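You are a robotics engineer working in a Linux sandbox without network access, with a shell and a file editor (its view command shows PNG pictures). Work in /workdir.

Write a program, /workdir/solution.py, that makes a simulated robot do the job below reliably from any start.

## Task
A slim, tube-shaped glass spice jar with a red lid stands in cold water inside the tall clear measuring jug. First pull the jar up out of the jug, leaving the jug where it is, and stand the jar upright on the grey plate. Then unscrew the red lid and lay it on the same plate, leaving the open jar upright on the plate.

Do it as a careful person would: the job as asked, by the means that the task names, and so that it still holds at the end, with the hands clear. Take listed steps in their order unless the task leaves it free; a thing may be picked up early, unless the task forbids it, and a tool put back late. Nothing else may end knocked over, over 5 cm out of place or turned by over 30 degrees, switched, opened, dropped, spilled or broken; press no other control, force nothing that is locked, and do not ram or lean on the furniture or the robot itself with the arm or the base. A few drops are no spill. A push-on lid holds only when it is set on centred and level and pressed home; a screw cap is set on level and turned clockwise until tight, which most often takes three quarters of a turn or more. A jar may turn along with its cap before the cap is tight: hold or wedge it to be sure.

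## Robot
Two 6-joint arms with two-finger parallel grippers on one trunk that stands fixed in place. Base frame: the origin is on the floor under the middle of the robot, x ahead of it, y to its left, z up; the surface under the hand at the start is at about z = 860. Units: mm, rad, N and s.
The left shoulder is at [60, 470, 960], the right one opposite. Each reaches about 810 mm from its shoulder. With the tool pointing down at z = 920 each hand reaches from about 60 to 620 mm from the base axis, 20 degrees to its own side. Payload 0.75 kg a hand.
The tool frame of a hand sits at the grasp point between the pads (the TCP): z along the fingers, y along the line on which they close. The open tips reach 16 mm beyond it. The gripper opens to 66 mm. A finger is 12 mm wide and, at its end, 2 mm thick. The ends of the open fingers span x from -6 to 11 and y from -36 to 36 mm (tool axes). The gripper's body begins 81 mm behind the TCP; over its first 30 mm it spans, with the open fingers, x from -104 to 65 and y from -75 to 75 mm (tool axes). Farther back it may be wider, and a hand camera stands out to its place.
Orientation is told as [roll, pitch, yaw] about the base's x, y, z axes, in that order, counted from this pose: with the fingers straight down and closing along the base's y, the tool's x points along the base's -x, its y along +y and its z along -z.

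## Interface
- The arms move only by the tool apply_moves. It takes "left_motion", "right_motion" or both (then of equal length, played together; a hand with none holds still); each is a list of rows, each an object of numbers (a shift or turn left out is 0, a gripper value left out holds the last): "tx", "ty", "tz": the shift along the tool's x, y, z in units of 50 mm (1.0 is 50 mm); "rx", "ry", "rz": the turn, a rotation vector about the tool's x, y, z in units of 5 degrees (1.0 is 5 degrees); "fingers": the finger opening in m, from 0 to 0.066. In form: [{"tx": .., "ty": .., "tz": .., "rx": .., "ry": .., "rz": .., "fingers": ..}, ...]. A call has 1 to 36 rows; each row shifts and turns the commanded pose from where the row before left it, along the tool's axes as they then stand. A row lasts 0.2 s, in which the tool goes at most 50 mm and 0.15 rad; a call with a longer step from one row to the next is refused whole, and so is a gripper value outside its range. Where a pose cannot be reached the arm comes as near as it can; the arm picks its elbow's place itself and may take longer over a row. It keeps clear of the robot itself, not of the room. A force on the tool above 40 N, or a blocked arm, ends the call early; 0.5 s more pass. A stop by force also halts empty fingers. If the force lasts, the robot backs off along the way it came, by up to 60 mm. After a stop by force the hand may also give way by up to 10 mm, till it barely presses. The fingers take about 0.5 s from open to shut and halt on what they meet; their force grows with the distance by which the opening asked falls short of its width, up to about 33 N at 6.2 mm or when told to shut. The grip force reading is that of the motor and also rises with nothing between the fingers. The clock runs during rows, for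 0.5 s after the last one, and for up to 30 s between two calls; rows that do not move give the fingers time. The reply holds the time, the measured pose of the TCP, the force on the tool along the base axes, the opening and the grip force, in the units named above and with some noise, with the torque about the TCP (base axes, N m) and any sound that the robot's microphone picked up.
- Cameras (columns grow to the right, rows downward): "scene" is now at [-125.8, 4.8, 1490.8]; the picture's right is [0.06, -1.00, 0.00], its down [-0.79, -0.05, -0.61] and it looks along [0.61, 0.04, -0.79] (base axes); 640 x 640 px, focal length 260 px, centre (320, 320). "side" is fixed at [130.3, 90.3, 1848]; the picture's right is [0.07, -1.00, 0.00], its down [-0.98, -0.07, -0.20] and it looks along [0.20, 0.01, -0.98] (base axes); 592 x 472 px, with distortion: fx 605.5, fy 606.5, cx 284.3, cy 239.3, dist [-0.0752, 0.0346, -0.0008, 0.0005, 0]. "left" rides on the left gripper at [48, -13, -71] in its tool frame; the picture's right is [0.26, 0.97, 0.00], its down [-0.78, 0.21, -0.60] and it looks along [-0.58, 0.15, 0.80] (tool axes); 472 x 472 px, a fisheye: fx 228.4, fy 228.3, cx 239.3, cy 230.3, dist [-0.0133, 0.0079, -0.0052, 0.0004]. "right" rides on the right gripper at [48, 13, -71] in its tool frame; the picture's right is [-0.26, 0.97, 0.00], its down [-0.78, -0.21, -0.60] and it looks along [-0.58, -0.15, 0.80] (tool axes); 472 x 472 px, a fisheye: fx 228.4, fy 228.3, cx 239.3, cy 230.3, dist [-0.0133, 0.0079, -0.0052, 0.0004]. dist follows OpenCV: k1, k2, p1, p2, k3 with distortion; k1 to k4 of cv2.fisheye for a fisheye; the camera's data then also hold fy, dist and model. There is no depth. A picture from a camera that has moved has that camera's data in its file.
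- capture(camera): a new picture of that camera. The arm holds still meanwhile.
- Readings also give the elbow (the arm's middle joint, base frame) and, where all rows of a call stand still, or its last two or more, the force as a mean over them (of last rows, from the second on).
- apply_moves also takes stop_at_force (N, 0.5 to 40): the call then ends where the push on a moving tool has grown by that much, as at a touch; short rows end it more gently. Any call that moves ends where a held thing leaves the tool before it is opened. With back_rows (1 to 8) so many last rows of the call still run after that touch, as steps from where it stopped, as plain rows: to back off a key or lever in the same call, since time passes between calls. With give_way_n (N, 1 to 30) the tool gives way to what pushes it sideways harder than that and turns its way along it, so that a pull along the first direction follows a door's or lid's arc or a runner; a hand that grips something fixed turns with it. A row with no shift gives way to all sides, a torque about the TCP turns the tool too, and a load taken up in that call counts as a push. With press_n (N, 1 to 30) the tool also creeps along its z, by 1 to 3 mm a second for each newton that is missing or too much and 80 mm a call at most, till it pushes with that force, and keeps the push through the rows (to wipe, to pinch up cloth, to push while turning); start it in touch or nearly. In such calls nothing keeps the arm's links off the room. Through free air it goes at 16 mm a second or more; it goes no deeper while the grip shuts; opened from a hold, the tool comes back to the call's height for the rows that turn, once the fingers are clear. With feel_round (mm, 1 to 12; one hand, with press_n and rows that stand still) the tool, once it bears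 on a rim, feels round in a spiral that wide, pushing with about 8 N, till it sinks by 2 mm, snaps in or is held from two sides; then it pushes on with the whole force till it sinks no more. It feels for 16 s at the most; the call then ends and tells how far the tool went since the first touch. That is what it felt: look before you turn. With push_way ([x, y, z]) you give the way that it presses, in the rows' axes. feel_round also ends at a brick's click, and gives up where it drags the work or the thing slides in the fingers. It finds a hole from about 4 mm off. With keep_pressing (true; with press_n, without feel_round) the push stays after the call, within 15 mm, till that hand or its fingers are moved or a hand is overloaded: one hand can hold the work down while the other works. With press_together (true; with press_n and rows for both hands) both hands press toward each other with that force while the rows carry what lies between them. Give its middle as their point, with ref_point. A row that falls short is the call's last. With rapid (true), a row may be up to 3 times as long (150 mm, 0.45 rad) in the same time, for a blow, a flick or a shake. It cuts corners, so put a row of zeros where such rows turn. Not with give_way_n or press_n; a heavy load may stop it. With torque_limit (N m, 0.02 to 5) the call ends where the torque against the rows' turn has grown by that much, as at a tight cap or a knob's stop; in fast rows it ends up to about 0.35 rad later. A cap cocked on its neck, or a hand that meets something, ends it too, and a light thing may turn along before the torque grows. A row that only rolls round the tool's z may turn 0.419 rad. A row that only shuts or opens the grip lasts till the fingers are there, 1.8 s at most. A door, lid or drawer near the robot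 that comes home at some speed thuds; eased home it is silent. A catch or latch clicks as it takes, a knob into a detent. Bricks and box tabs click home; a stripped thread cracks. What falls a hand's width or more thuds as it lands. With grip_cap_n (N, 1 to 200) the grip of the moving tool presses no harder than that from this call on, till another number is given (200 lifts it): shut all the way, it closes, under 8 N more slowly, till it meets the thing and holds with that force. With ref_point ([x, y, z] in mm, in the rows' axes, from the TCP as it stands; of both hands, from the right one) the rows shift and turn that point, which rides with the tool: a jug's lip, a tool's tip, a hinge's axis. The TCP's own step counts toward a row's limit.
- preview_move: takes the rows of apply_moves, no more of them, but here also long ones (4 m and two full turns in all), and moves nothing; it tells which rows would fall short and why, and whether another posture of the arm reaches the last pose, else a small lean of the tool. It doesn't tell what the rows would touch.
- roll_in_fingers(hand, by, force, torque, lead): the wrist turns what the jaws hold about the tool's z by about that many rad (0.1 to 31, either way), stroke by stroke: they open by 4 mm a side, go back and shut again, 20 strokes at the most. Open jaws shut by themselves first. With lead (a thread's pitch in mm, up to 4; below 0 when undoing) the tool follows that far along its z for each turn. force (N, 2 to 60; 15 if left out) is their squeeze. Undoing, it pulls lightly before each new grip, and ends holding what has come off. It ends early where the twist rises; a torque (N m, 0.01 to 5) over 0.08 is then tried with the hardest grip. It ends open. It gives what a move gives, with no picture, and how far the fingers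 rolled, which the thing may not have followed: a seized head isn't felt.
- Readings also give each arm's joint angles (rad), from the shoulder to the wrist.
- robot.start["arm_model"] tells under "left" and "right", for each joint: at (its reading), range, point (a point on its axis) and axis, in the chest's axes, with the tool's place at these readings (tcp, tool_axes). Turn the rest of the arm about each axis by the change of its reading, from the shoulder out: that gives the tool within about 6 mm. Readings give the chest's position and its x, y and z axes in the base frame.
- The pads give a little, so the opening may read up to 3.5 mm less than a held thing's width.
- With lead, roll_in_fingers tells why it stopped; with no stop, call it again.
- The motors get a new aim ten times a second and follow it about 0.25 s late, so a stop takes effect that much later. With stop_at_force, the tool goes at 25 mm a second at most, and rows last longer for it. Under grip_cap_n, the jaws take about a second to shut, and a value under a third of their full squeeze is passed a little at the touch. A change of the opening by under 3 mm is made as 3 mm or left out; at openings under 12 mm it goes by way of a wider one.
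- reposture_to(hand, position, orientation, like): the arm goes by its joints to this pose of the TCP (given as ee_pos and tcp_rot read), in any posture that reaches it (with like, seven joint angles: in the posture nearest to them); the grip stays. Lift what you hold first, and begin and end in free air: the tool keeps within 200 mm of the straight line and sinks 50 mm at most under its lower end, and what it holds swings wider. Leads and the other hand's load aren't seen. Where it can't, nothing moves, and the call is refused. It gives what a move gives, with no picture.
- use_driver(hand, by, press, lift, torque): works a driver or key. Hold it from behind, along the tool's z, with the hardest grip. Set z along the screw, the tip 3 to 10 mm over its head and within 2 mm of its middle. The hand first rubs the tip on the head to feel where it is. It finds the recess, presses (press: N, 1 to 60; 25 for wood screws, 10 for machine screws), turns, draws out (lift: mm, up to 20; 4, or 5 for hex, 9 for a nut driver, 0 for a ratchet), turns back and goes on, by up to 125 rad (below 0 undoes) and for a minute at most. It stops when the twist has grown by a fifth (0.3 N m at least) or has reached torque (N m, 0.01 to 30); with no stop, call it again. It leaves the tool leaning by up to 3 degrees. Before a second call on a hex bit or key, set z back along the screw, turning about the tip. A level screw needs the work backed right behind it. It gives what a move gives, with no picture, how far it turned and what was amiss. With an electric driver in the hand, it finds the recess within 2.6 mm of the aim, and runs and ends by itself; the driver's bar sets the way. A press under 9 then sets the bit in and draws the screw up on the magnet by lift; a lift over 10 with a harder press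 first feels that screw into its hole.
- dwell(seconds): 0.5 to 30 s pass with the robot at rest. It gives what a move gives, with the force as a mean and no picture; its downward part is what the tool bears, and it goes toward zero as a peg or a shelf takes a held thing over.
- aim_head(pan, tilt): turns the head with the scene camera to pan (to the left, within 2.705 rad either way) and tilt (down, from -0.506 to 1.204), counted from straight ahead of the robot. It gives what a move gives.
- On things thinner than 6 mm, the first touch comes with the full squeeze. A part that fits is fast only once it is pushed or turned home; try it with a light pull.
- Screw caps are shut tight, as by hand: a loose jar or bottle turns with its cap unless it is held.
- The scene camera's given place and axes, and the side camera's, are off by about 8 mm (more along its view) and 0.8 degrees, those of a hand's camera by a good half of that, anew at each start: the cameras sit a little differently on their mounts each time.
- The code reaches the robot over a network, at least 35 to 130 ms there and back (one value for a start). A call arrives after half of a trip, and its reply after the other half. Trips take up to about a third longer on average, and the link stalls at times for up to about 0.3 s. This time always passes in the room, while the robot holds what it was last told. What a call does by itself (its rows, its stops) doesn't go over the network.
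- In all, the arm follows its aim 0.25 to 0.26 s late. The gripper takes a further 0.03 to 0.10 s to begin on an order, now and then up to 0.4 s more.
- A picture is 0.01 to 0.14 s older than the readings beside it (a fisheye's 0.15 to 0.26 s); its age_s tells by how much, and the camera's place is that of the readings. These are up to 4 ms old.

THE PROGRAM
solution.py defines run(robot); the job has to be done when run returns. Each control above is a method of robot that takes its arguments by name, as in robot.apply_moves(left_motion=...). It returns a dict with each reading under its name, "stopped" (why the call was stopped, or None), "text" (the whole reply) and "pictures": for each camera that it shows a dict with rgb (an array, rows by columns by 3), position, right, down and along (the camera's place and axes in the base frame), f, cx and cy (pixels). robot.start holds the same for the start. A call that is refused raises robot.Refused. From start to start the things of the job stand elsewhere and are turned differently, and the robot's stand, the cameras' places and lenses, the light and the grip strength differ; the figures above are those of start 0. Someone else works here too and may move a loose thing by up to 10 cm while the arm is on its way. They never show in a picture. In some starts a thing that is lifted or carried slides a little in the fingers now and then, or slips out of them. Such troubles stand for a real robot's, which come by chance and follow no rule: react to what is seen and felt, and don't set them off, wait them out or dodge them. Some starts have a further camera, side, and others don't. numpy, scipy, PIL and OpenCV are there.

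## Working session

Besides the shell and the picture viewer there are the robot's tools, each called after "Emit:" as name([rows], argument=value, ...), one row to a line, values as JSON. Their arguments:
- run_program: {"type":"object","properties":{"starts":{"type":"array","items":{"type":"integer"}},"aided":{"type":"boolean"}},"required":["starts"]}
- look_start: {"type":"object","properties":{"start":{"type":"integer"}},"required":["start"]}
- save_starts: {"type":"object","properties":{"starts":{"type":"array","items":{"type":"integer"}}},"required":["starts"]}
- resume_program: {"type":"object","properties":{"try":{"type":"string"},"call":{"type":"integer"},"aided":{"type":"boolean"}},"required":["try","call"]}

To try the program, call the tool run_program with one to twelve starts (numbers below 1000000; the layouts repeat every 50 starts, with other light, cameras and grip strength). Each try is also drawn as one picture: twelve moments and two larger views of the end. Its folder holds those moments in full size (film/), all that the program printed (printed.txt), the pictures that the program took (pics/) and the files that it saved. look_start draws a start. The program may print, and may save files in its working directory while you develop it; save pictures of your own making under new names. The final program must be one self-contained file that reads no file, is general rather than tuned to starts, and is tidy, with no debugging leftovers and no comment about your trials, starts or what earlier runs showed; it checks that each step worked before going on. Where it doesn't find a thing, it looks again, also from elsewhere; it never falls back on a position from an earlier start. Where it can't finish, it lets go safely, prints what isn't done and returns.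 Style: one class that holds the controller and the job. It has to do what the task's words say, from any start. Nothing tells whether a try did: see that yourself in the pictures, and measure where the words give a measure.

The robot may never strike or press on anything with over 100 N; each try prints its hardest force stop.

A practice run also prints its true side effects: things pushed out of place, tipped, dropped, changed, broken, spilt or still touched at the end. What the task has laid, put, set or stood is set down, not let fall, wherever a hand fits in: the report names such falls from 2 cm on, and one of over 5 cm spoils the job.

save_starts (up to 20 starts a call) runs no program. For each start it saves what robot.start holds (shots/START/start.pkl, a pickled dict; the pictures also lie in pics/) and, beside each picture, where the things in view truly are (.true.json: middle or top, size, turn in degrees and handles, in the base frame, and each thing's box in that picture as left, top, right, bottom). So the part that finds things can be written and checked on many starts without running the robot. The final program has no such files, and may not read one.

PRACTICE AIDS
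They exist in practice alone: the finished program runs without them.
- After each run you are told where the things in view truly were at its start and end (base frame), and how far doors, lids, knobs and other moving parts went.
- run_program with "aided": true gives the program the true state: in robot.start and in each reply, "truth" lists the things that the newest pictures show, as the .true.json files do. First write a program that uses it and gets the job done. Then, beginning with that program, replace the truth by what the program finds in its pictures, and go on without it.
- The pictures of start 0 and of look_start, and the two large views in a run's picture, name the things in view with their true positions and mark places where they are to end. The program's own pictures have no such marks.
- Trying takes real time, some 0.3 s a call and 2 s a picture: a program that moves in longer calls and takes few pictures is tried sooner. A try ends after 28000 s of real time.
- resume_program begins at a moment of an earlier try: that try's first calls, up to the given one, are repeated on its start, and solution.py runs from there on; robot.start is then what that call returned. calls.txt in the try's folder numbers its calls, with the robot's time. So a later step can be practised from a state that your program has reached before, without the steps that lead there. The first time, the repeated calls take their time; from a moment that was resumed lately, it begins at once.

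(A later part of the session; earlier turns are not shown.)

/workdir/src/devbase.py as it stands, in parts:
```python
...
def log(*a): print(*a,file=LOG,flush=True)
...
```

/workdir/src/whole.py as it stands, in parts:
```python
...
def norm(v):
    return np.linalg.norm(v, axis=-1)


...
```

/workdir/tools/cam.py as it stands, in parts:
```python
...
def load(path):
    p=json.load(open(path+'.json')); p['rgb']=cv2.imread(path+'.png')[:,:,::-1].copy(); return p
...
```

Emit:
run_program(starts=[130025,130127,130229,130330,130431,130532,130633,130734,130835,130936,131037,131138], aided=true)

```text
start 130025: the program ran to its end; ended at 323 s after 213 calls; force stops 0; side effects: none; picture: runs/072_start130025/film.png
truly, at the start (base frame, mm): saffron jar middle [431.0, 150.0, 914.0], turned -90.0 degrees; side plate middle [463.0, -55.0, 870.0], turned -5.0 degrees; lid middle [431.0, 150.0, 958.0], turned -90.0 degrees; measuring jug middle [446.0, 150.0, 932.0], turned 0.0 degrees
truly, at the end (base frame, mm): saffron jar middle [477.0, -43.0, 916.0], turned -135.0 degrees; side plate middle [463.0, -55.0, 870.0], turned -5.0 degrees; measuring jug middle [446.0, 150.0, 932.0], turned 0.0 degrees; lid middle [440.0, -88.0, 875.0], turned -150.0 degrees; pestle middle [621.0, 450.0, 879.0], turned -82.0 degrees
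truly, parts that move: utensil drawer slides from 0 (shut) to 340 (open) mm: 0 at the start, 0 to 0 on the way, 0 at the end
Done: the open jar and its lid are on the plate.

start 130127: the program ran to its end; ended at 356 s after 224 calls; force stops 0; side effects: none; picture: runs/072_start130127/film.png
truly, at the start (base frame, mm): saffron jar middle [440.0, 84.0, 914.0], turned -90.0 degrees; side plate middle [421.0, -270.0, 870.0], turned 74.0 degrees; lid middle [440.0, 84.0, 958.0], turned -90.0 degrees; measuring jug middle [455.0, 84.0, 932.0], turned 0.0 degrees
truly, at the end (base frame, mm): saffron jar middle [447.0, -266.0, 916.0], turned -145.0 degrees; side plate middle [421.0, -268.0, 870.0], turned 72.0 degrees; lid middle [387.0, -296.0, 875.0], turned -157.0 degrees; measuring jug middle [455.0, 84.0, 932.0], turned 0.0 degrees; pestle middle [630.0, 384.0, 879.0], turned -82.0 degrees
truly, parts that move: utensil drawer slides from 0 (shut) to 340 (open) mm: 0 at the start, 0 to 0 on the way, 0 at the end; linen drawer slides from 0 (shut) to 340 (open) mm: 0 at the start, 0 to 0 on the way, 0 at the end
Done: the open jar and its lid are on the plate.

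start 130229: the program ran to its end; ended at 342 s after 217 calls; force stops 0; side effects: none; picture: runs/072_start130229/film.png
truly, at the start (base frame, mm): saffron jar middle [440.0, 148.0, 914.0], turned -90.0 degrees; side plate middle [456.0, -95.0, 870.0], turned -91.0 degrees; lid middle [440.0, 148.0, 958.0], turned -90.0 degrees; measuring jug middle [455.0, 148.0, 932.0], turned 0.0 degrees; utensil drawer middle [513.0, 60.0, 742.0], slid to 0.0 (shut 0.0, open 340.0); dish of chopped pistachios middle [650.0, 200.0, 875.0], turned -90.0 degrees
truly, at the end (base frame, mm): saffron jar middle [479.0, -76.0, 916.0], turned -162.0 degrees; side plate middle [456.0, -95.0, 870.0], turned -91.0 degrees; measuring jug middle [454.0, 146.0, 932.0], turned -1.0 degrees; lid middle [429.0, -123.0, 875.0], turned -158.0 degrees; pestle middle [630.0, 448.0, 879.0], turned -82.0 degrees
truly, parts that move: utensil drawer slides from 0 (shut) to 340 (open) mm: 0 at the start, 0 to 0 on the way, 0 at the end
Done: the open jar and its lid are on the plate.

start 130330: the program ran to its end; ended at 303 s after 204 calls; force stops 0; side effects: none; picture: runs/072_start130330/film.png
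truly, at the start (base frame, mm): saffron jar middle [440.0, 261.0, 914.0], turned -90.0 degrees; side plate middle [387.0, -113.0, 870.0], turned -112.0 degrees; lid middle [440.0, 261.0, 958.0], turned -90.0 degrees; measuring jug middle [455.0, 261.0, 932.0], turned 0.0 degrees; linen drawer middle [513.0, -520.0, 742.0], slid to 0.0 (shut 0.0, open 340.0); spatula middle [680.0, -385.0, 864.0], turned -8.0 degrees; teaspoon middle [690.0, -445.0, 867.0], turned -5.0 degrees; nankhatai round middle [650.0, -705.0, 873.0], turned 10.0 degrees
truly, at the end (base frame, mm): saffron jar middle [392.0, -99.0, 916.0], turned 171.0 degrees; side plate middle [386.0, -111.0, 870.0], turned -114.0 degrees; measuring jug middle [455.0, 261.0, 932.0], turned 0.0 degrees; lid middle [364.0, -157.0, 875.0], turned -158.0 degrees
truly, parts that move: linen drawer slides from 0 (shut) to 340 (open) mm: 0 at the start, 0 to 0 on the way, 0 at the end; utensil drawer slides from 0 (shut) to 340 (open) mm: 0 at the start, 0 to 0 on the way, 0 at the end
Done: the open jar and its lid are on the plate.

start 130431: the program ran to its end; ended at 351 s after 221 calls; force stops 0; side effects: none; picture: runs/072_start130431/film.png
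truly, at the start (base frame, mm): saffron jar middle [490.0, 166.0, 914.0], turned -90.0 degrees; side plate middle [455.0, -47.0, 870.0], turned 123.0 degrees; lid middle [490.0, 166.0, 958.0], turned -90.0 degrees; measuring jug middle [505.0, 166.0, 932.0], turned 0.0 degrees
truly, at the end (base frame, mm): saffron jar middle [472.0, -31.0, 916.0], turned -163.0 degrees; side plate middle [455.0, -47.0, 870.0], turned 123.0 degrees; measuring jug middle [505.0, 166.0, 932.0], turned 0.0 degrees; lid middle [425.0, -70.0, 875.0], turned -146.0 degrees
truly, parts that move: utensil drawer slides from 0 (shut) to 340 (open) mm: 0 at the start, 0 to 0 on the way, 0 at the end
Done: the open jar and its lid are on the plate.

start 130532: the program ran to its end; ended at 315 s after 214 calls; force stops 0; side effects: none; picture: runs/072_start130532/film.png
truly, at the start (base frame, mm): saffron jar middle [440.0, 118.0, 914.0], turned -90.0 degrees; side plate middle [416.0, -208.0, 870.0], turned 124.0 degrees; lid middle [440.0, 118.0, 958.0], turned -90.0 degrees; measuring jug middle [455.0, 118.0, 932.0], turned 0.0 degrees; utensil drawer middle [513.0, 110.0, 742.0], slid to 0.0 (shut 0.0, open 340.0); dish of chopped pistachios middle [650.0, 250.0, 875.0], turned -90.0 degrees
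truly, at the end (base frame, mm): saffron jar middle [430.0, -199.0, 916.0], turned -161.0 degrees; side plate middle [416.0, -207.0, 870.0], turned 124.0 degrees; lid middle [383.0, -236.0, 875.0], turned -157.0 degrees; measuring jug middle [455.0, 118.0, 932.0], turned 0.0 degrees; pestle middle [630.0, 418.0, 879.0], turned -82.0 degrees
truly, parts that move: utensil drawer slides from 0 (shut) to 340 (open) mm: 0 at the start, 0 to 0 on the way, 0 at the end; linen drawer slides from 0 (shut) to 340 (open) mm: 0 at the start, 0 to 0 on the way, 0 at the end
Done: the open jar and its lid are on the plate.

start 130633: the program ran to its end; ended at 346 s after 219 calls; force stops 0; side effects: none; picture: runs/072_start130633/film.png
truly, at the start (base frame, mm): saffron jar middle [440.0, 153.0, 914.0], turned -90.0 degrees; side plate middle [399.0, -61.0, 870.0], turned 133.0 degrees; lid middle [440.0, 153.0, 958.0], turned -90.0 degrees; measuring jug middle [455.0, 153.0, 932.0], turned 0.0 degrees; dish of chopped pistachios middle [650.0, 300.0, 875.0], turned -90.0 degrees; pestle middle [630.0, 453.0, 879.0], turned -82.0 degrees; utensil drawer middle [513.0, 160.0, 742.0], slid to 0.0 (shut 0.0, open 340.0)
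truly, at the end (base frame, mm): saffron jar middle [411.0, -47.0, 916.0], turned -143.0 degrees; side plate middle [397.0, -60.0, 870.0], turned 131.0 degrees; measuring jug middle [455.0, 153.0, 932.0], turned 0.0 degrees; lid middle [382.0, -96.0, 875.0], turned -145.0 degrees; pestle middle [630.0, 453.0, 879.0], turned -82.0 degrees
truly, parts that move: utensil drawer slides from 0 (shut) to 340 (open) mm: 0 at the start, 0 to 0 on the way, 0 at the end
Done: the open jar and its lid are on the plate.

start 130734: the program ran to its end; ended at 355 s after 222 calls; force stops 0; side effects: none; picture: runs/072_start130734/film.png
truly, at the start (base frame, mm): saffron jar middle [490.0, 136.0, 914.0], turned -90.0 degrees; side plate middle [424.0, -144.0, 870.0], turned -99.0 degrees; lid middle [490.0, 136.0, 958.0], turned -90.0 degrees; measuring jug middle [505.0, 136.0, 932.0], turned 0.0 degrees
truly, at the end (base frame, mm): saffron jar middle [440.0, -130.0, 916.0], turned -163.0 degrees; side plate middle [424.0, -143.0, 870.0], turned -99.0 degrees; lid middle [389.0, -175.0, 875.0], turned -151.0 degrees; measuring jug middle [505.0, 136.0, 932.0], turned 0.0 degrees
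truly, parts that move: utensil drawer slides from 0 (shut) to 340 (open) mm: 0 at the start, 0 to 0 on the way, 0 at the end; linen drawer slides from 0 (shut) to 340 (open) mm: 0 at the start, 0 to 0 on the way, 0 at the end
Done: the open jar and its lid are on the plate.

start 130835: the program ran to its end; ended at 319 s after 210 calls; force stops 0; side effects: none; picture: runs/072_start130835/film.png
truly, at the start (base frame, mm): saffron jar middle [390.0, 101.0, 914.0], turned -90.0 degrees; side plate middle [365.0, -250.0, 870.0], turned 98.0 degrees; lid middle [390.0, 101.0, 958.0], turned -90.0 degrees; measuring jug middle [405.0, 101.0, 932.0], turned 0.0 degrees; dish of chopped pistachios middle [600.0, 250.0, 875.0], turned -90.0 degrees; utensil drawer middle [463.0, 110.0, 742.0], slid to 0.0 (shut 0.0, open 340.0); pestle middle [580.0, 401.0, 879.0], turned -82.0 degrees; pinch bowl middle [663.0, 39.0, 881.0], turned -90.0 degrees
truly, at the end (base frame, mm): saffron jar middle [389.0, -236.0, 916.0], turned -161.0 degrees; side plate middle [367.0, -252.0, 870.0], turned 100.0 degrees; lid middle [325.0, -261.0, 875.0], turned -142.0 degrees; measuring jug middle [405.0, 101.0, 932.0], turned 0.0 degrees; pestle middle [580.0, 401.0, 879.0], turned -82.0 degrees; dish of chopped pistachios middle [600.0, 250.0, 875.0], turned -90.0 degrees
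truly, parts that move: utensil drawer slides from 0 (shut) to 340 (open) mm: 0 at the start, 0 to 0 on the way, 0 at the end; linen drawer slides from 0 (shut) to 340 (open) mm: 0 at the start, 0 to 0 on the way, 0 at the end
Done: the open jar and its lid are on the plate.

start 130936: the program ran to its end; ended at 380 s after 241 calls; force stops 0; side effects: measuring jug was pushed out of place; measuring jug was to be left alone; picture: runs/072_start130936/film.png
truly, at the start (base frame, mm): saffron jar middle [440.0, 78.0, 914.0], turned -90.0 degrees; side plate middle [438.0, -150.0, 870.0], turned 110.0 degrees; lid middle [440.0, 78.0, 958.0], turned -90.0 degrees; measuring jug middle [455.0, 78.0, 932.0], turned 0.0 degrees; utensil drawer middle [513.0, 60.0, 742.0], slid to 0.0 (shut 0.0, open 340.0); dish of chopped pistachios middle [650.0, 200.0, 875.0], turned -90.0 degrees
truly, at the end (base frame, mm): saffron jar middle [457.0, -139.0, 916.0], turned -144.0 degrees; side plate middle [438.0, -150.0, 870.0], turned 110.0 degrees; lid middle [405.0, -177.0, 875.0], turned -140.0 degrees; measuring jug middle [523.0, 170.0, 932.0], turned -25.0 degrees; pestle middle [630.0, 378.0, 879.0], turned -82.0 degrees
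truly, parts that move: utensil drawer slides from 0 (shut) to 340 (open) mm: 0 at the start, 0 to 0 on the way, 0 at the end
Trouble in stand_jar: the plate does not keep still
Done: the open jar and its lid are on the plate.

start 131037: the program ran to its end; ended at 382 s after 250 calls; force stops 0; side effects: none; picture: runs/072_start131037/film.png
truly, at the start (base frame, mm): saffron jar middle [352.0, 150.0, 914.0], turned -90.0 degrees; side plate middle [408.0, -146.0, 870.0], turned 3.0 degrees; lid middle [352.0, 150.0, 958.0], turned -90.0 degrees; measuring jug middle [367.0, 150.0, 932.0], turned 0.0 degrees; dish of chopped pistachios middle [600.0, 250.0, 875.0], turned -90.0 degrees; pestle middle [542.0, 450.0, 879.0], turned -82.0 degrees; utensil drawer middle [463.0, 110.0, 742.0], slid to 0.0 (shut 0.0, open 340.0); ramekin of semolina middle [720.0, 260.0, 883.0], turned -90.0 degrees; pinch bowl middle [663.0, 39.0, 881.0], turned -90.0 degrees; mortar middle [740.0, 450.0, 905.0], turned -90.0 degrees
truly, at the end (base frame, mm): saffron jar middle [427.0, -130.0, 916.0], turned -132.0 degrees; side plate middle [408.0, -146.0, 870.0], turned 3.0 degrees; measuring jug middle [367.0, 150.0, 932.0], turned 0.0 degrees; lid middle [381.0, -177.0, 875.0], turned -132.0 degrees; pestle middle [542.0, 450.0, 879.0], turned -82.0 degrees; dish of chopped pistachios middle [600.0, 250.0, 875.0], turned -90.0 degrees
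truly, parts that move: utensil drawer slides from 0 (shut) to 340 (open) mm: 0 at the start, 0 to 0 on the way, 0 at the end; linen drawer slides from 0 (shut) to 340 (open) mm: 0 at the start, 0 to 0 on the way, 0 at the end
Trouble in stand_jar: stopped in row 8 (left hand): the held thing left the tool; the commanded pose is now the measured one
Done: the open jar and its lid are on the plate.

start 131138: the program ran to its end; ended at 312 s after 205 calls; force stops 0; side effects: none; picture: runs/072_start131138/film.png
truly, at the start (base frame, mm): saffron jar middle [440.0, 116.0, 914.0], turned -90.0 degrees; side plate middle [426.0, -213.0, 870.0], turned -103.0 degrees; lid middle [440.0, 116.0, 958.0], turned -90.0 degrees; measuring jug middle [455.0, 116.0, 932.0], turned 0.0 degrees
truly, at the end (base frame, mm): saffron jar middle [434.0, -206.0, 916.0], turned -173.0 degrees; side plate middle [425.0, -214.0, 870.0], turned -103.0 degrees; lid middle [391.0, -255.0, 875.0], turned -145.0 degrees; measuring jug middle [455.0, 116.0, 932.0], turned 0.0 degrees; pestle middle [630.0, 416.0, 879.0], turned -82.0 degrees
truly, parts that move: utensil drawer slides from 0 (shut) to 340 (open) mm: 0 at the start, 0 to 0 on the way, 0 at the end; linen drawer slides from 0 (shut) to 340 (open) mm: 0 at the start, 0 to 0 on the way, 0 at the end
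Done: the open jar and its lid are on the plate.
```

```bash
cd /workdir; grep -v "     red" runs/072_start130936/log.txt | sed -n 1,95p | cut -c1-230
```

```text
cal left True [ 43.6  -9.2 -66. ]
cal right True [ 49.7  18.5 -75.7]
   rise left 2.0 [ 261.4  125.5 1071.4] z [ -0.4   0.5 -57.3] F [-1.3, 0.9, -1.3] T [0.0, -0.01, 0.0] op 65.9 0.0 rel 0 lid [440  78 958] t0 y-90 | jar [440  78 914] t0 y-90
   rise right 8.8 [ 266.2 -116.2 1072.4] z [ -0.2  -0.4 -57.3] F [-1.3, -2.2, -1.5] T [0.09, -0.1, -0.01] op 65.9 0.0 rel 0 lid [440  78 958] t0 y-90 | jar [440  78 914] t0 y-90
== MARK stand_jar call 7 t 15.9
  look #0 scene rel 0 lid [440  78 958] t0 y-90 | jar [440  78 914] t0 y-90
     plate scene [ 452.8 -155.6  870.9] [0.92, 0.0, 0.0, 0.0] true [438.0, -150.0, 870.0]
  look #1 scene rel 0 lid [440  78 958] t0 y-90 | jar [440  78 914] t0 y-90
   settle l [ 395.7  136.2 1077. ] [1.  2.1 5.7] lead [-1.  -2.1 -5.7]
  look #2 left rel 0 lid [440  78 958] t0 y-90 | jar [440  78 914] t0 y-90
   settle l [ 456.4   72.7 1035.6] [ 1.1 -1.4  1.9] lead [-2.1 -0.7 -7.6]
  look #3 left rel 0 lid [440  78 958] t0 y-90 | jar [440  78 914] t0 y-90
     water [  4.5   0.  -57. ]
   settle l [445.4  67.  992. ] [-2.  -0.1  0.2] lead [-0.1 -0.6 -7.7]
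  look #4 left rel 0 lid [440  78 958] t0 y-90 | jar [440  78 914] t0 y-90
   settle l [442.4  67.2 987. ] [-0.6  0.1 -2.9] [ 1.5 -1.2  2.2] [ 0.3  1.2 -3.7] [-0.1  0.6 -1.1] lead [-1.2 -1.5 -2.3]
  look #5 left rel 0 lid [440  78 958] t0 y-90 | jar [440  78 914] t0 y-90
   settle l [442.8  67.6 977.1] [-0.1 -0.7  3.5] [ 0.2 -1.4  1. ] lead [-1.2  0.6 -6.9]
  look #6 left rel 0 lid [440  78 958] t0 y-90 | jar [440  78 914] t0 y-90
   ease l [442.7  67.5 970. ] [-1.  -0.5 -5. ] lead [-1.2  0.6 -6.9]
   grip left 49.2 [441.5  67.2 964.9] z [  7.9  -3.6 -56.6] F [-9.8, 11.4, -0.3] T [-0.36, -0.22, -0.03] op 37.8 33.0 rel 0 lid [439  78 959] t1 y-90 | jar [439  78 914] t1 y-90
  look #7 left rel 0 lid [439  78 959] t1 y-90 | jar [439  78 914] t1 y-90
   settle l [ 411.4   85.3 1129.2] [-1.6  2.2 -3.7] lead [ 0.3 -1.6 -3.3]
  look #8 left rel 0 lid [ 411   99 1114] t13 y-92 | jar [ 416   91 1071] t13 y-92
   settle l [ 199.    56.5 1056.8] [ 1.  -1.4  1.4] lead [-0.6 -0.2 -4.7]
  look #9 left rel 0 lid [ 201   68 1054] t3 y-149 | jar [ 199   69 1009] t3 y-149
   settle r [ 180.3  -19.2 1039.3] [-1.8 -3.2 -5.6] [-0.   1.9  0.5] lead [1.8 1.3 5.2]
  look #10 right rel 0 lid [ 201   68 1053] t3 y-149 | jar [ 199   70 1008] t3 y-149
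   settle r [ 185.1   29.6 1019.1] [-0.5 -0.7  0.7] lead [2.3 2.  4.5]
  look #11 right rel 0 lid [ 201   69 1052] t3 y-149 | jar [ 199   70 1008] t3 y-149
   ease r [ 195.6   71.3 1006. ] [ 0.2 -2.8 -4. ] [ 1.4  0.4 -4.4] lead [2.2 4.8 4.5]
   grip right 76.6 [ 196.1   72.9 1002.4] z [ 13.5  53.3 -16. ] F [-2.4, -14.3, 0.8] T [0.19, -0.06, 0.05] op 40.5 32.7 rel 0 lid [ 201   69 1051] t3 y-149 | jar [ 199   70 1007] t3 y-149
   before left 76.6 [ 200.2   55.4 1055.6] z [ -0.8  -4.8 -57.1] F [-0.6, 3.4, 0.2] T [-0.38, -0.1, 0.02] op 37.8 33.0 rel 0 lid [ 201   69 1051] t3 y-149 | jar [ 199   70 1007] t3 y-149
   let go left 77.8 [ 200.    55.7 1055.7] z [ -0.9  -4.6 -57.1] F [-3.9, 13.4, -6.4] T [-0.36, -0.16, 0.01] op 65.9 0.0 rel 0 lid [ 201   69 1050] t3 y-149 | jar [ 199   70 1006] t3 y-149
   rise left 77.8 [ 200.    55.7 1055.7] z [ -0.9  -4.6 -57.1] F [-3.9, 13.4, -6.4] T [-0.36, -0.16, 0.01] op 65.9 0.0 rel 0 lid [ 201   69 1050] t3 y-149 | jar [ 199   70 1006] t3 y-149
   settle r [ 323.8 -115.8  968.8] [-2.2  0.7 -3. ] lead [4.3 4.1 7.4]
  look #12 right rel 0 lid [ 326 -120 1012] t3 y-171 | jar [ 323 -119  967] t3 y-171
  look #13 scene rel 0 lid [ 326 -120 1012] t3 y-171 | jar [ 324 -119  967] t3 y-171
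     plate scene [ 459.2 -155.4  867. ] [0.54, 0.21, 0.03, 0.0] true [438.0, -150.0, 870.0]
   settle r [ 439.7 -143.7  957.9] [-0.2  2.2 -0.1] lead [4.5 1.9 7.5]
  look #14 scene rel 0 lid [ 442 -148 1003] t3 y176 | jar [ 441 -147  959] t3 y176
     plate scene [ 444.9 -151.5  869. ] [0.38, 0.28, 0.16, 0.0] true [438.0, -150.0, 870.0]
   settle r [ 425.3 -139.7  959.9] [-0.1  0.3 -0.2] lead [4.6 1.6 7.7]
  look #15 scene rel 0 lid [ 428 -146 1005] t3 y177 | jar [ 427 -144  960] t3 y177
     plate scene [ 478.  -158.9  866.3] [0.29, 0.32, 0.12, 0.06] true [438.0, -150.0, 870.0]
   settle r [ 458.5 -147.3  957.1] [0.6 0.9 0.3] lead [4.  0.7 7.4]
  look #16 scene rel 0 lid [ 462 -153 1003] t2 y174 | jar [ 460 -152  958] t2 y174
     plate scene [ 449.1 -153.7  870.6] [0.5, 0.0, 0.2, 0.17] true [438.0, -150.0, 870.0]
UNFINISHED stand_jar RuntimeError('the plate does not keep still') place_from_side < stand_jar < f
== MARK stand_jar_again call 60 t 99.5
   settle r [ 344.1 -118.6  964.1] [ 0.2  0.  -0.2] lead [3.8 0.6 7.6]
  look #17 right rel 0 lid [ 347 -125 1010] t2 y-170 | jar [ 345 -124  965] t2 y-170
  look #18 scene rel 0 lid [ 347 -125 1010] t2 y-170 | jar [ 345 -124  965] t2 y-170
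     plate scene None [0.0, 0.0, 0.09, 0.07] true [438.0, -150.0, 870.0]
   MOVED measuring jug [455.0, 78.0, 932.0] [523.0, 169.0, 932.0] -25.0
   settle r [455.3 120.7 964.2] [-1.8  1.2 -4.2] lead [ 5.6 -0.6 11.8]
  look #19 right rel 0 lid [ 453  113 1004] t5 y158 | jar [453 116 959] t5 y158
  look #20 side rel 0 lid [ 453  113 1004] t5 y158 | jar [453 116 959] t5 y158
     plate side [ 434.8 -185.8  870.1] [0.42, 0.03, 0.0, 0.0] true [438.0, -150.0, 870.0]
   settle r [ 440.3 -144.9  961. ] [ 1.5 -0.8  2.7] [-0.9 -0.7  0.3] lead [5.  1.  8.8]
  look #21 side rel 0 lid [ 438 -155 1004] t3 y-174 | jar [ 438 -153  960] t3 y-174
     plate side [ 431.5 -166.   877.3] [0.72, 0.34, 0.18, 0.13] true [438.0, -150.0, 870.0]
   settle r [ 437.  -125.   968.1] [-0.4  0.5  1. ] lead [5.4 0.5 7.8]
  look #22 side rel 0 lid [ 436 -134 1012] t3 y-172 | jar [ 435 -132  968] t3 y-172
     plate side [ 431.6 -165.9  877.4] [0.69, 0.37, 0.19, 0.07] true [438.0, -150.0, 870.0]
   before right 135.0 [ 440.7 -125.   918.4] z [ 40.6  36.8 -16.5] F [-0.9, -1.6, -0.2] T [0.23, -0.35, 0.02] op 38.9 28.1 rel 0 lid [ 440 -134  961] t2 y-172 | jar [ 439 -133  917] t2 y-172
   let go right 136.2 [ 440.5 -125.3  917.4] z [ 40.6  36.8 -16.8] F [-0.3, -0.6, 0.1] T [0.19, -0.22, 0.02] op 65.9 0.0 rel 0 lid [ 439 -131  961] t0 y-172 | jar [ 439 -131  916] t0 y-172
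   down right -3/-0.1/6 -6/-2.4/6 -9/-5.5/5 -12/-9.8/6 -15/-11.6/7 -18/-11.7/10 -21/-11.6/12
   settle r [ 415.  -179.6 1092. ] [ 0.6  0.5 -2.2] lead [-0.6 -0.5  2.2]
  look #23 right rel 0 lid [ 439 -131  961] t0 y-172 | jar [ 439 -131  916] t0 y-172
     plate right [ 439.6 -155.4  864.2] [0.87, 0.03, 0.0, 0.06] true [438.0, -150.0, 870.0]
== MARK loosen_lid call 98 t 147.8
   settle r [ 423.2 -169.  1077. ] [-1.   0.3 -2.6] lead [ 0.3 -0.8  4.8]
  look #24 right rel 0 lid [ 439 -131  961] t0 y-172 | jar [ 439 -131  916] t0 y-172
     plate right [ 440.2 -155.   864.5] [0.87, 0.07, 0.09, 0.08] true [438.0, -150.0, 870.0]
   settle r [ 441.9 -131.6 1035.6] [-1.  -0.   2.3] lead [ 1.3 -0.8  2.5]
  look #25 right rel 0 lid [ 439 -131  961] t0 y-172 | jar [ 439 -131  916] t0 y-172
   settle r [ 443.  -131.2  988.9] [ 2.1 -0.7 -1.7] [-2.5  0.5 -1. ] [0.2 1.1 0.5] lead [ 1.5 -1.7  4.6]
  look #26 right rel 0 lid [ 439 -131  961] t0 y-172 | jar [ 439 -131  916] t0 y-172
   ease r [ 443.1 -129.8  936.7] [ 0.6 -2.3  1.1] [ 0.6 -2.3 -0.4] [-0.4 -0.8 -2.6] lead [0.2 2.9 3.5]
   grip right 167.6 [ 442.8 -130.1  934.1] z [ -0.3  -0.6 -57.3] F [-2.6, -3.5, 4.3] T [-0.18, 0.29, 0.01] op 42.4 32.9 rel 0 lid [ 439 -131  961] t0 y-173 | jar [ 439 -131  916] t0 y-173
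   settle r [ 431.8 -139.9 1102.5] [ 0.6  4.8 -1.3] lead [-0.4 -1.9  4.8]
  look #27 right rel 0 lid [ 425 -141 1127] t12 y-173 | jar [ 432 -134 1083] t12 y-173
   settle r [ 199.8  -57.3 1026.9] [ 0.4 -2.3  3.5] lead [-0.8  0.3  1.3]
  look #28 right rel 0 lid [ 198  -63 1059] t1 y-109 | jar [ 199  -62 1014] t1 y-109
   settle l [178.6  19.7 996.6] [ 1.6  2.5 -5.8] [-1.2  1.   1.8] lead [-0.5 -3.6  4. ]
  look #29 left rel 0 lid [ 199  -63 1057] t1 y-109 | jar [ 199  -63 1012] t1 y-109
   settle l [ 160.9  -27.3 1010. ] [-0.  -0.6 -2.4] [-0.7  1.1 -0.9] lead [ 0.3 -4.1  7.3]
  look #30 left rel 0 lid [ 199  -63 1056] t1 y-109 | jar [ 199  -63 1011] t1 y-109
   ease l [ 171.6  -71.  1004.9] [-1.1  0.4  0.3] lead [ 0.3 -4.1  7.3]
   grip left 196.3 [ 173.9  -71.  1004.8] z [ 11.8 -56.   -1.7] F [-0.4, 12.7, 3.0] T [-0.18, -0.18, -0.12] op 39.4 32.5 rel 0 lid [ 198  -63 1055] t1 y-109 | jar [ 198  -63 1011] t1 y-109
   before right 196.3 [ 200.2  -60.6 1027. ] z [  0.1  -1.  -57.3] F [-1.6, -8.0, -1.1] T [0.31, 0.08, 0.01] op 42.4 33.3 rel 0 lid [ 198  -63 1055] t1 y-109 | jar [ 198  -63 1011] t1 y-109
   let go right 198.4 [ 200.2  -60.8 1027. ] z [  0.1  -1.1 -57.3] F [-0.8, -2.7, -2.2] T [0.4, -0.01, 0.02] op 60.5 0.1 rel 0 lid [ 197  -64 1054] t1 y-109 | jar [ 197  -64 1010] t1 y-109
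   settle r [ 199.3  -59.6 1070.1] [-1.7  3.2 -0.5] [ 0.4 -0.6  1.2] lead [ 0.6 -2.2  0.6]
  look #31 right rel 0 lid [ 197  -65 1054] t1 y-109 | jar [ 197  -64 1009] t1 y-109
```

View /workdir/runs/072_start130936/film.png

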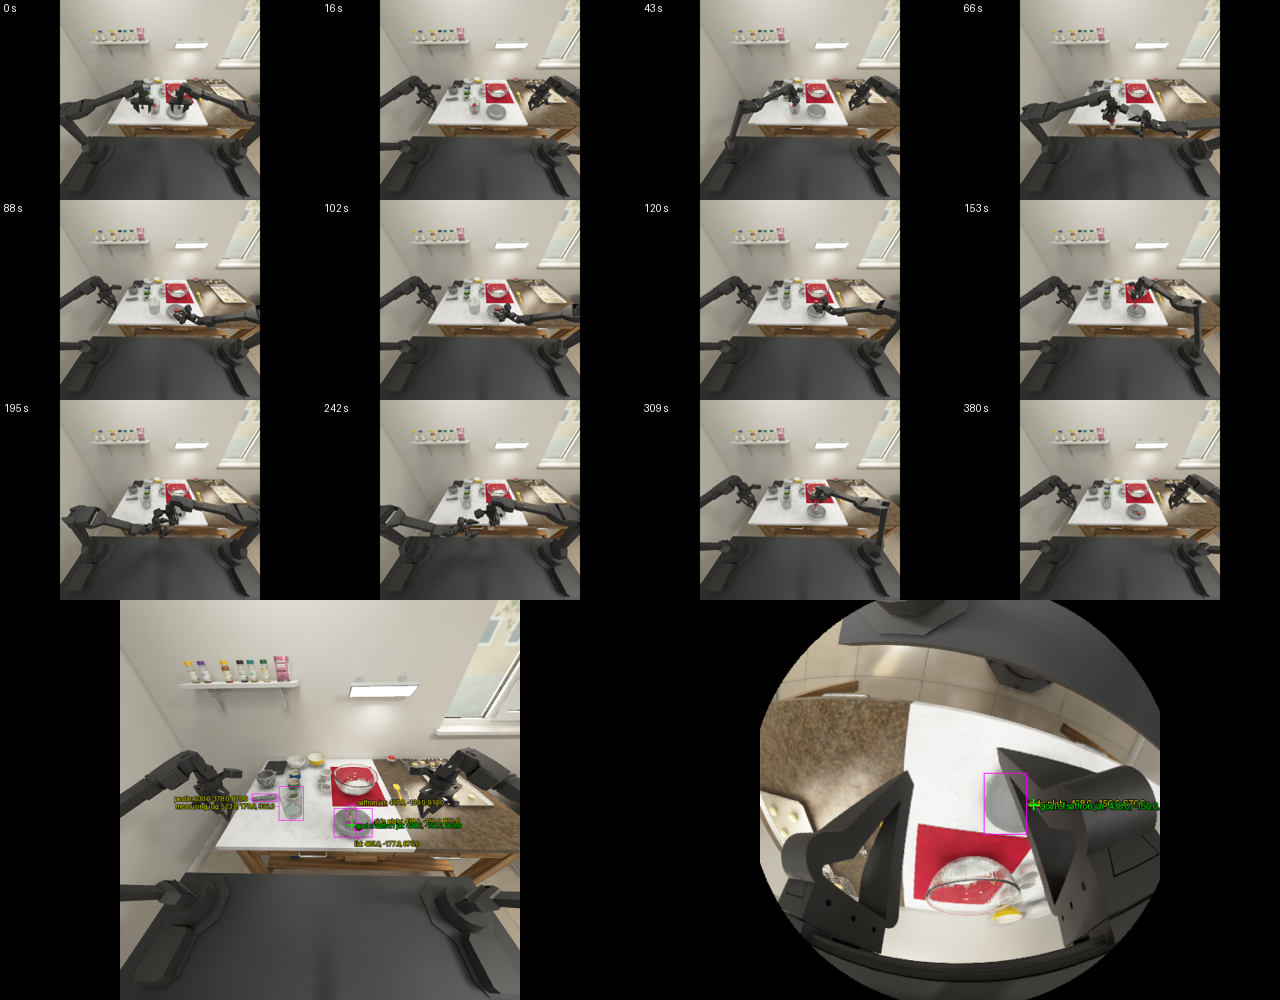

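```bash
cd /workdir && python3 - <<'E'
import glob,cv2,numpy as np,json
d='runs/072_start130936'
fs=[f for f in sorted(glob.glob(d+'/pics/*.png')) if not f.split('/')[-1].startswith('000')]
ims=[]
for i in (0,13,14,15,16,18):
    im=cv2.imread(fs[i]); ims.append(cv2.resize(im[260:440,260:440],(450,450),interpolation=cv2.INTER_CUBIC))
for i in (20,21): ims.append(cv2.resize(cv2.imread(fs[i]),(450,450)))
cv2.imwrite('out/m.png',np.vstack([np.hstack(ims[:4]),np.hstack(ims[4:8])]))
for f in sorted(glob.glob('runs/0[57]*/pics/000_side.json'))[-24:]:
    print(f.split('/')[1],np.round(json.load(open(f))['position']))
for f in sorted(glob.glob('runs/072*/pics/000_scene.json')):
    print(f.split('/')[1],np.round(json.load(open(f))['position']))
E
```

```text
055_start110405 [ 844.  446. 1332.]
055_start120012 [ 883. -580. 1405.]
055_start120113 [ 571. -114. 2050.]
055_start120214 [ 913.  560. 1308.]
055_start120315 [ 255.  657. 1311.]
055_start120416 [ 303.  -57. 1816.]
055_start120518 [ 669.  579. 1359.]
055_start120619 [  74.   47. 1814.]
055_start120720 [ 502.  -47. 1843.]
055_start120822 [1001. -186. 1330.]
055_start120923 [ 456. -148. 1778.]
055_start121028 [ 200.  188. 1781.]
072_start130025 [ 244.  714. 1303.]
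072_start130127 [ 430.  211. 2085.]
072_start130229 [ 268.  706. 1285.]
072_start130330 [ 534.  660. 1378.]
072_start130431 [ 602. -203. 1742.]
072_start130532 [1054.  177. 1344.]
072_start130633 [-186.  529. 1359.]
072_start130734 [ 989. -353. 1346.]
072_start130835 [ 656.  541. 1360.]
072_start130936 [ 408.  648. 1291.]
072_start131037 [ 172.  764. 1316.]
072_start131138 [ 407.   74. 2059.]
072_start130025 [-136.   -5. 1480.]
072_start130127 [-126.  -11. 1492.]
072_start130229 [-122.  -10. 1497.]
072_start130330 [-123.  -12. 1495.]
072_start130431 [-132.   16. 1486.]
072_start130532 [-121.   -8. 1498.]
072_start130633 [-123.    6. 1494.]
072_start130734 [-127.  -10. 1490.]
072_start130835 [-140.  -11. 1477.]
072_start130936 [-114.    2. 1509.]
072_start131037 [-117.  -13. 1505.]
072_start131138 [-1.220e+02 -1.000e+00  1.496e+03]
```

View /workdir/out/m.png

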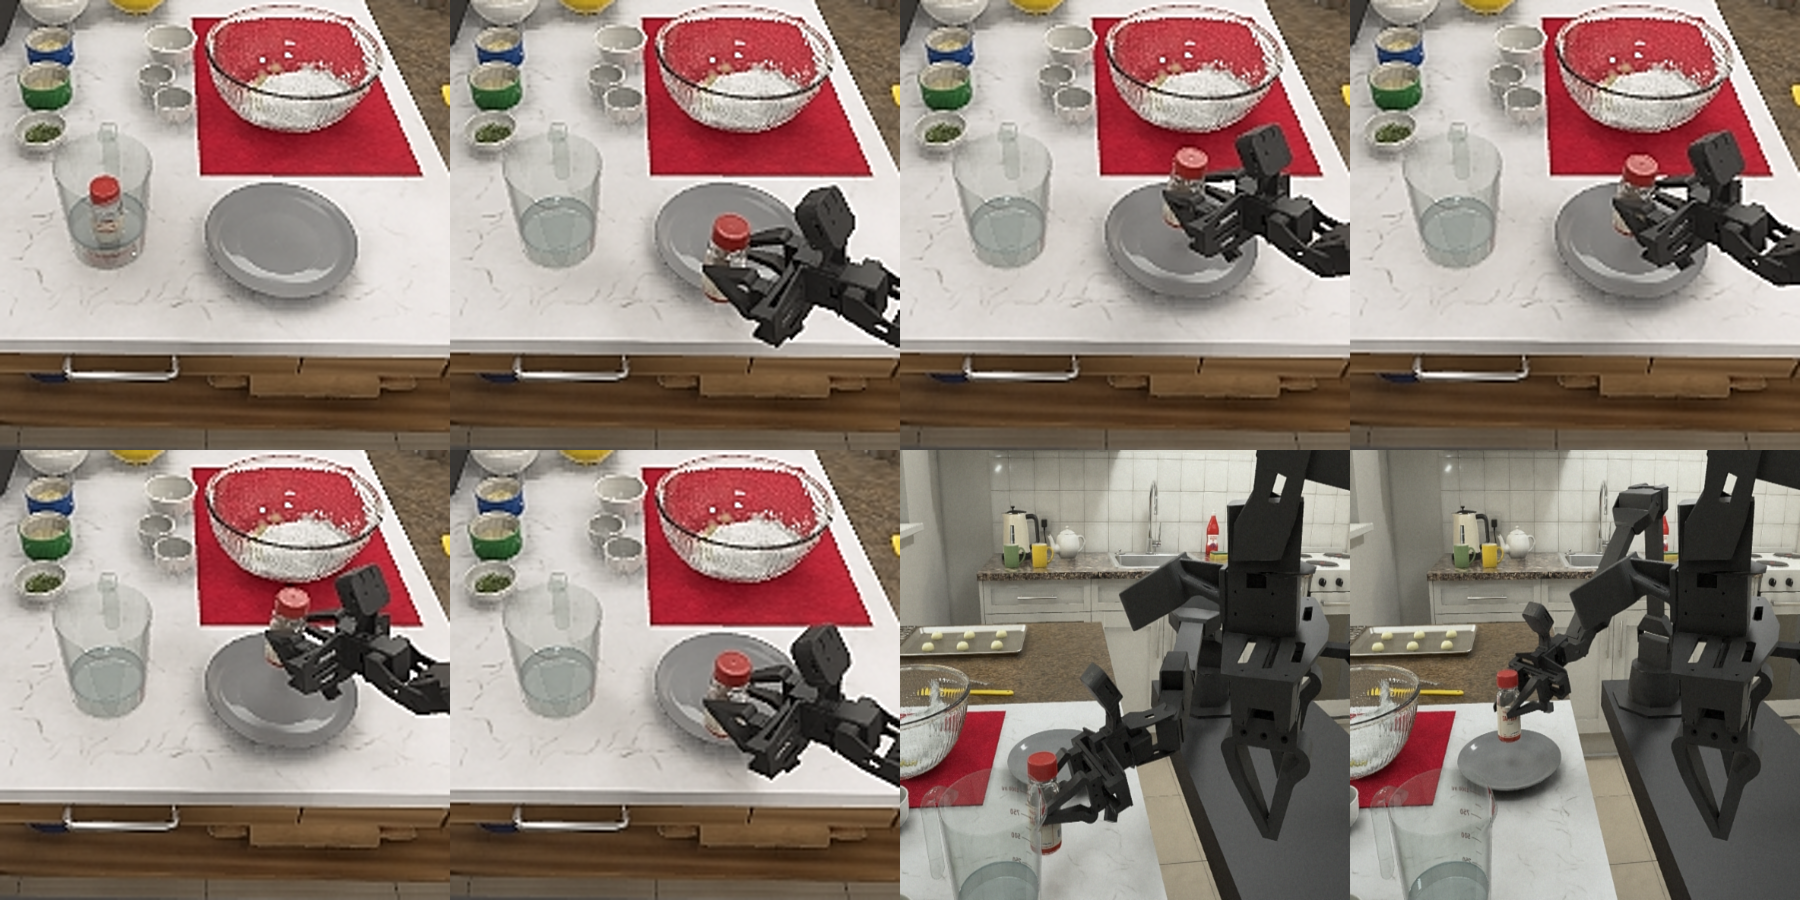

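```bash
cd /workdir && python3 - <<'E'
import glob,re,numpy as np
np.set_printoptions(suppress=True,precision=1,linewidth=200)
R=[];F=[]
for f in sorted(glob.glob('runs/0[3-7]*/log.txt')):
    first=None; n=0
    for l in open(f):
        if l.startswith('== MARK') and 'stand_jar call' not in l and first is not None: break
        m=re.match(r'     plate scene (None|\[.*?\]) \[(.*?)\] true \[(.*?)\]',l)
        if m:
            sh=max(eval('['+m.group(2)+']') or [0]); t=np.array(eval('['+m.group(3)+']'))
            c=None if m.group(1)=='None' else np.array(m.group(1)[1:-1].split(),float)
            if first is None:
                if c is None: break
                first=c; F.append([*(c-t),sh]); continue
            n+=1; R.append((n,sh,np.nan if c is None else np.linalg.norm((c-first)[:2]),f))
A=np.array([r[:3] for r in R]); F=np.array(F)
print(len(F),'first err',np.percentile(F,[0,5,50,95,100],axis=0).round(2))
for n in (1,2):
    B=A[A[:,0]==n]; print(n,len(B),'share',np.percentile(B[:,1],[0,5,25,50,95]).round(2)*100,'dist',np.nanpercentile(B[:,2],[50,90,95,99,100]),'none',np.isnan(B[:,2]).sum())
for r in R:
    if not r[2]<10: print(r)
E
```

```text
188 first err [[-39.  -21.  -11.3   0.5]
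 [-16.4 -13.3  -9.6   0.7]
 [  2.3   1.2  -3.5   0.9]
 [ 18.4  19.3   3.3   1. ]
 [ 33.8  27.4   6.3   1. ]]
1 146 share [12. 42. 50. 54. 67.] dist [ 2.4  7.4  9.1 15.2 18.7] none 6
2 140 share [18. 24. 33. 46. 57.] dist [ 1.5 11.1 17.  21.1 24.2] none 28
(2, 0.26, nan, 'runs/030_start1204/log.txt')
(1, 0.48, np.float64(17.381887124245164), 'runs/030_start4827/log.txt')
(1, 0.41, np.float64(11.75457357797379), 'runs/030_start5036/log.txt')
(2, 0.28, nan, 'runs/030_start5036/log.txt')
(1, 0.19, nan, 'runs/030_start9929/log.txt')
(2, 0.23, nan, 'runs/031_start3/log.txt')
(2, 0.3, nan, 'runs/032_start3/log.txt')
(2, 0.18, nan, 'runs/033_start1100/log.txt')
(1, 0.18, nan, 'runs/033_start1217/log.txt')
(2, 0.29, nan, 'runs/033_start1421/log.txt')
(2, 0.29, nan, 'runs/033_start522/log.txt')
(2, 0.26, nan, 'runs/033_start809/log.txt')
(2, 0.42, np.float64(11.280514172678478), 'runs/033_start929/log.txt')
(3, 0.32, np.float64(13.319534526401442), 'runs/033_start929/log.txt')
(2, 0.3, nan, 'runs/034_start2100/log.txt')
(2, 0.24, nan, 'runs/034_start2109/log.txt')
(2, 0.33, np.float64(11.057124400132272), 'runs/035_start2122/log.txt')
(2, 0.44, np.float64(10.316006979447016), 'runs/037_start3000/log.txt')
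(2, 0.28, nan, 'runs/037_start3101/log.txt')
(2, 0.33, np.float64(18.767258723638857), 'runs/037_start3202/log.txt')
(3, 0.31, np.float64(19.25019480420909), 'runs/037_start3202/log.txt')
(1, 0.51, np.float64(18.701069488133598), 'runs/037_start3303/log.txt')
(2, 0.39, np.float64(24.191940806805917), 'runs/037_start3303/log.txt')
(2, 0.33, np.float64(13.682105101189705), 'runs/037_start3404/log.txt')
(3, 0.28, nan, 'runs/037_start3404/log.txt')
(2, 0.23, nan, 'runs/037_start3606/log.txt')
(2, 0.31, np.float64(17.52626600277427), 'runs/037_start3707/log.txt')
(4, 0.28, nan, 'runs/037_start3707/log.txt')
(2, 0.36, np.float64(19.916073910286613), 'runs/037_start3909/log.txt')
(3, 0.33, np.float64(21.203773249117706), 'runs/037_start3909/log.txt')
(2, 0.27, nan, 'runs/037_start4010/log.txt')
(2, 0.29, nan, 'runs/038_start5617/log.txt')
(2, 0.19, nan, 'runs/039_start5008/log.txt')
(2, 0.23, nan, 'runs/039_start5823/log.txt')
(1, 0.21, nan, 'runs/039_start5936/log.txt')
(2, 0.22, nan, 'runs/040_start70416/log.txt')
(2, 0.31, np.float64(13.124404748406688), 'runs/040_start71123/log.txt')
(2, 0.37, np.float64(11.030865786510127), 'runs/041_start81224/log.txt')
(2, 0.33, np.float64(10.744766167767429), 'runs/041_start81729/log.txt')
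(2, 0.31, np.float64(11.161541112229987), 'runs/041_start81830/log.txt')
(2, 0.28, nan, 'runs/041_start81931/log.txt')
(2, 0.3, nan, 'runs/041_start82133/log.txt')
(1, 0.13, nan, 'runs/042_start90013/log.txt')
(1, 0.12, nan, 'runs/042_start90418/log.txt')
(2, 0.24, nan, 'runs/042_start90616/log.txt')
(2, 0.29, nan, 'runs/042_start91020/log.txt')
(1, 0.26, nan, 'runs/042_start91121/log.txt')
(1, 0.47, np.float64(11.069326989478617), 'runs/045_start100002/log.txt')
(2, 0.3, nan, 'runs/045_start100021/log.txt')
(2, 0.28, nan, 'runs/046_start100017/log.txt')
(2, 0.34, np.float64(16.541160781517085), 'runs/054_start110101/log.txt')
(2, 0.24, nan, 'runs/054_start110203/log.txt')
(2, 0.32, np.float64(10.307764064044152), 'runs/054_start110607/log.txt')
(2, 0.34, np.float64(21.27204738618265), 'runs/055_start110405/log.txt')
(1, 0.44, np.float64(10.60188662455888), 'runs/055_start120113/log.txt')
(2, 0.29, nan, 'runs/055_start120416/log.txt')
(2, 0.24, nan, 'runs/055_start120720/log.txt')
(2, 0.33, np.float64(18.37307813078693), 'runs/072_start130127/log.txt')
(3, 0.29, nan, 'runs/072_start130127/log.txt')
(2, 0.28, nan, 'runs/072_start130633/log.txt')
(3, 0.32, np.float64(25.415152960389584), 'runs/072_start130936/log.txt')
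(2, 0.23, nan, 'runs/072_start131138/log.txt')
```

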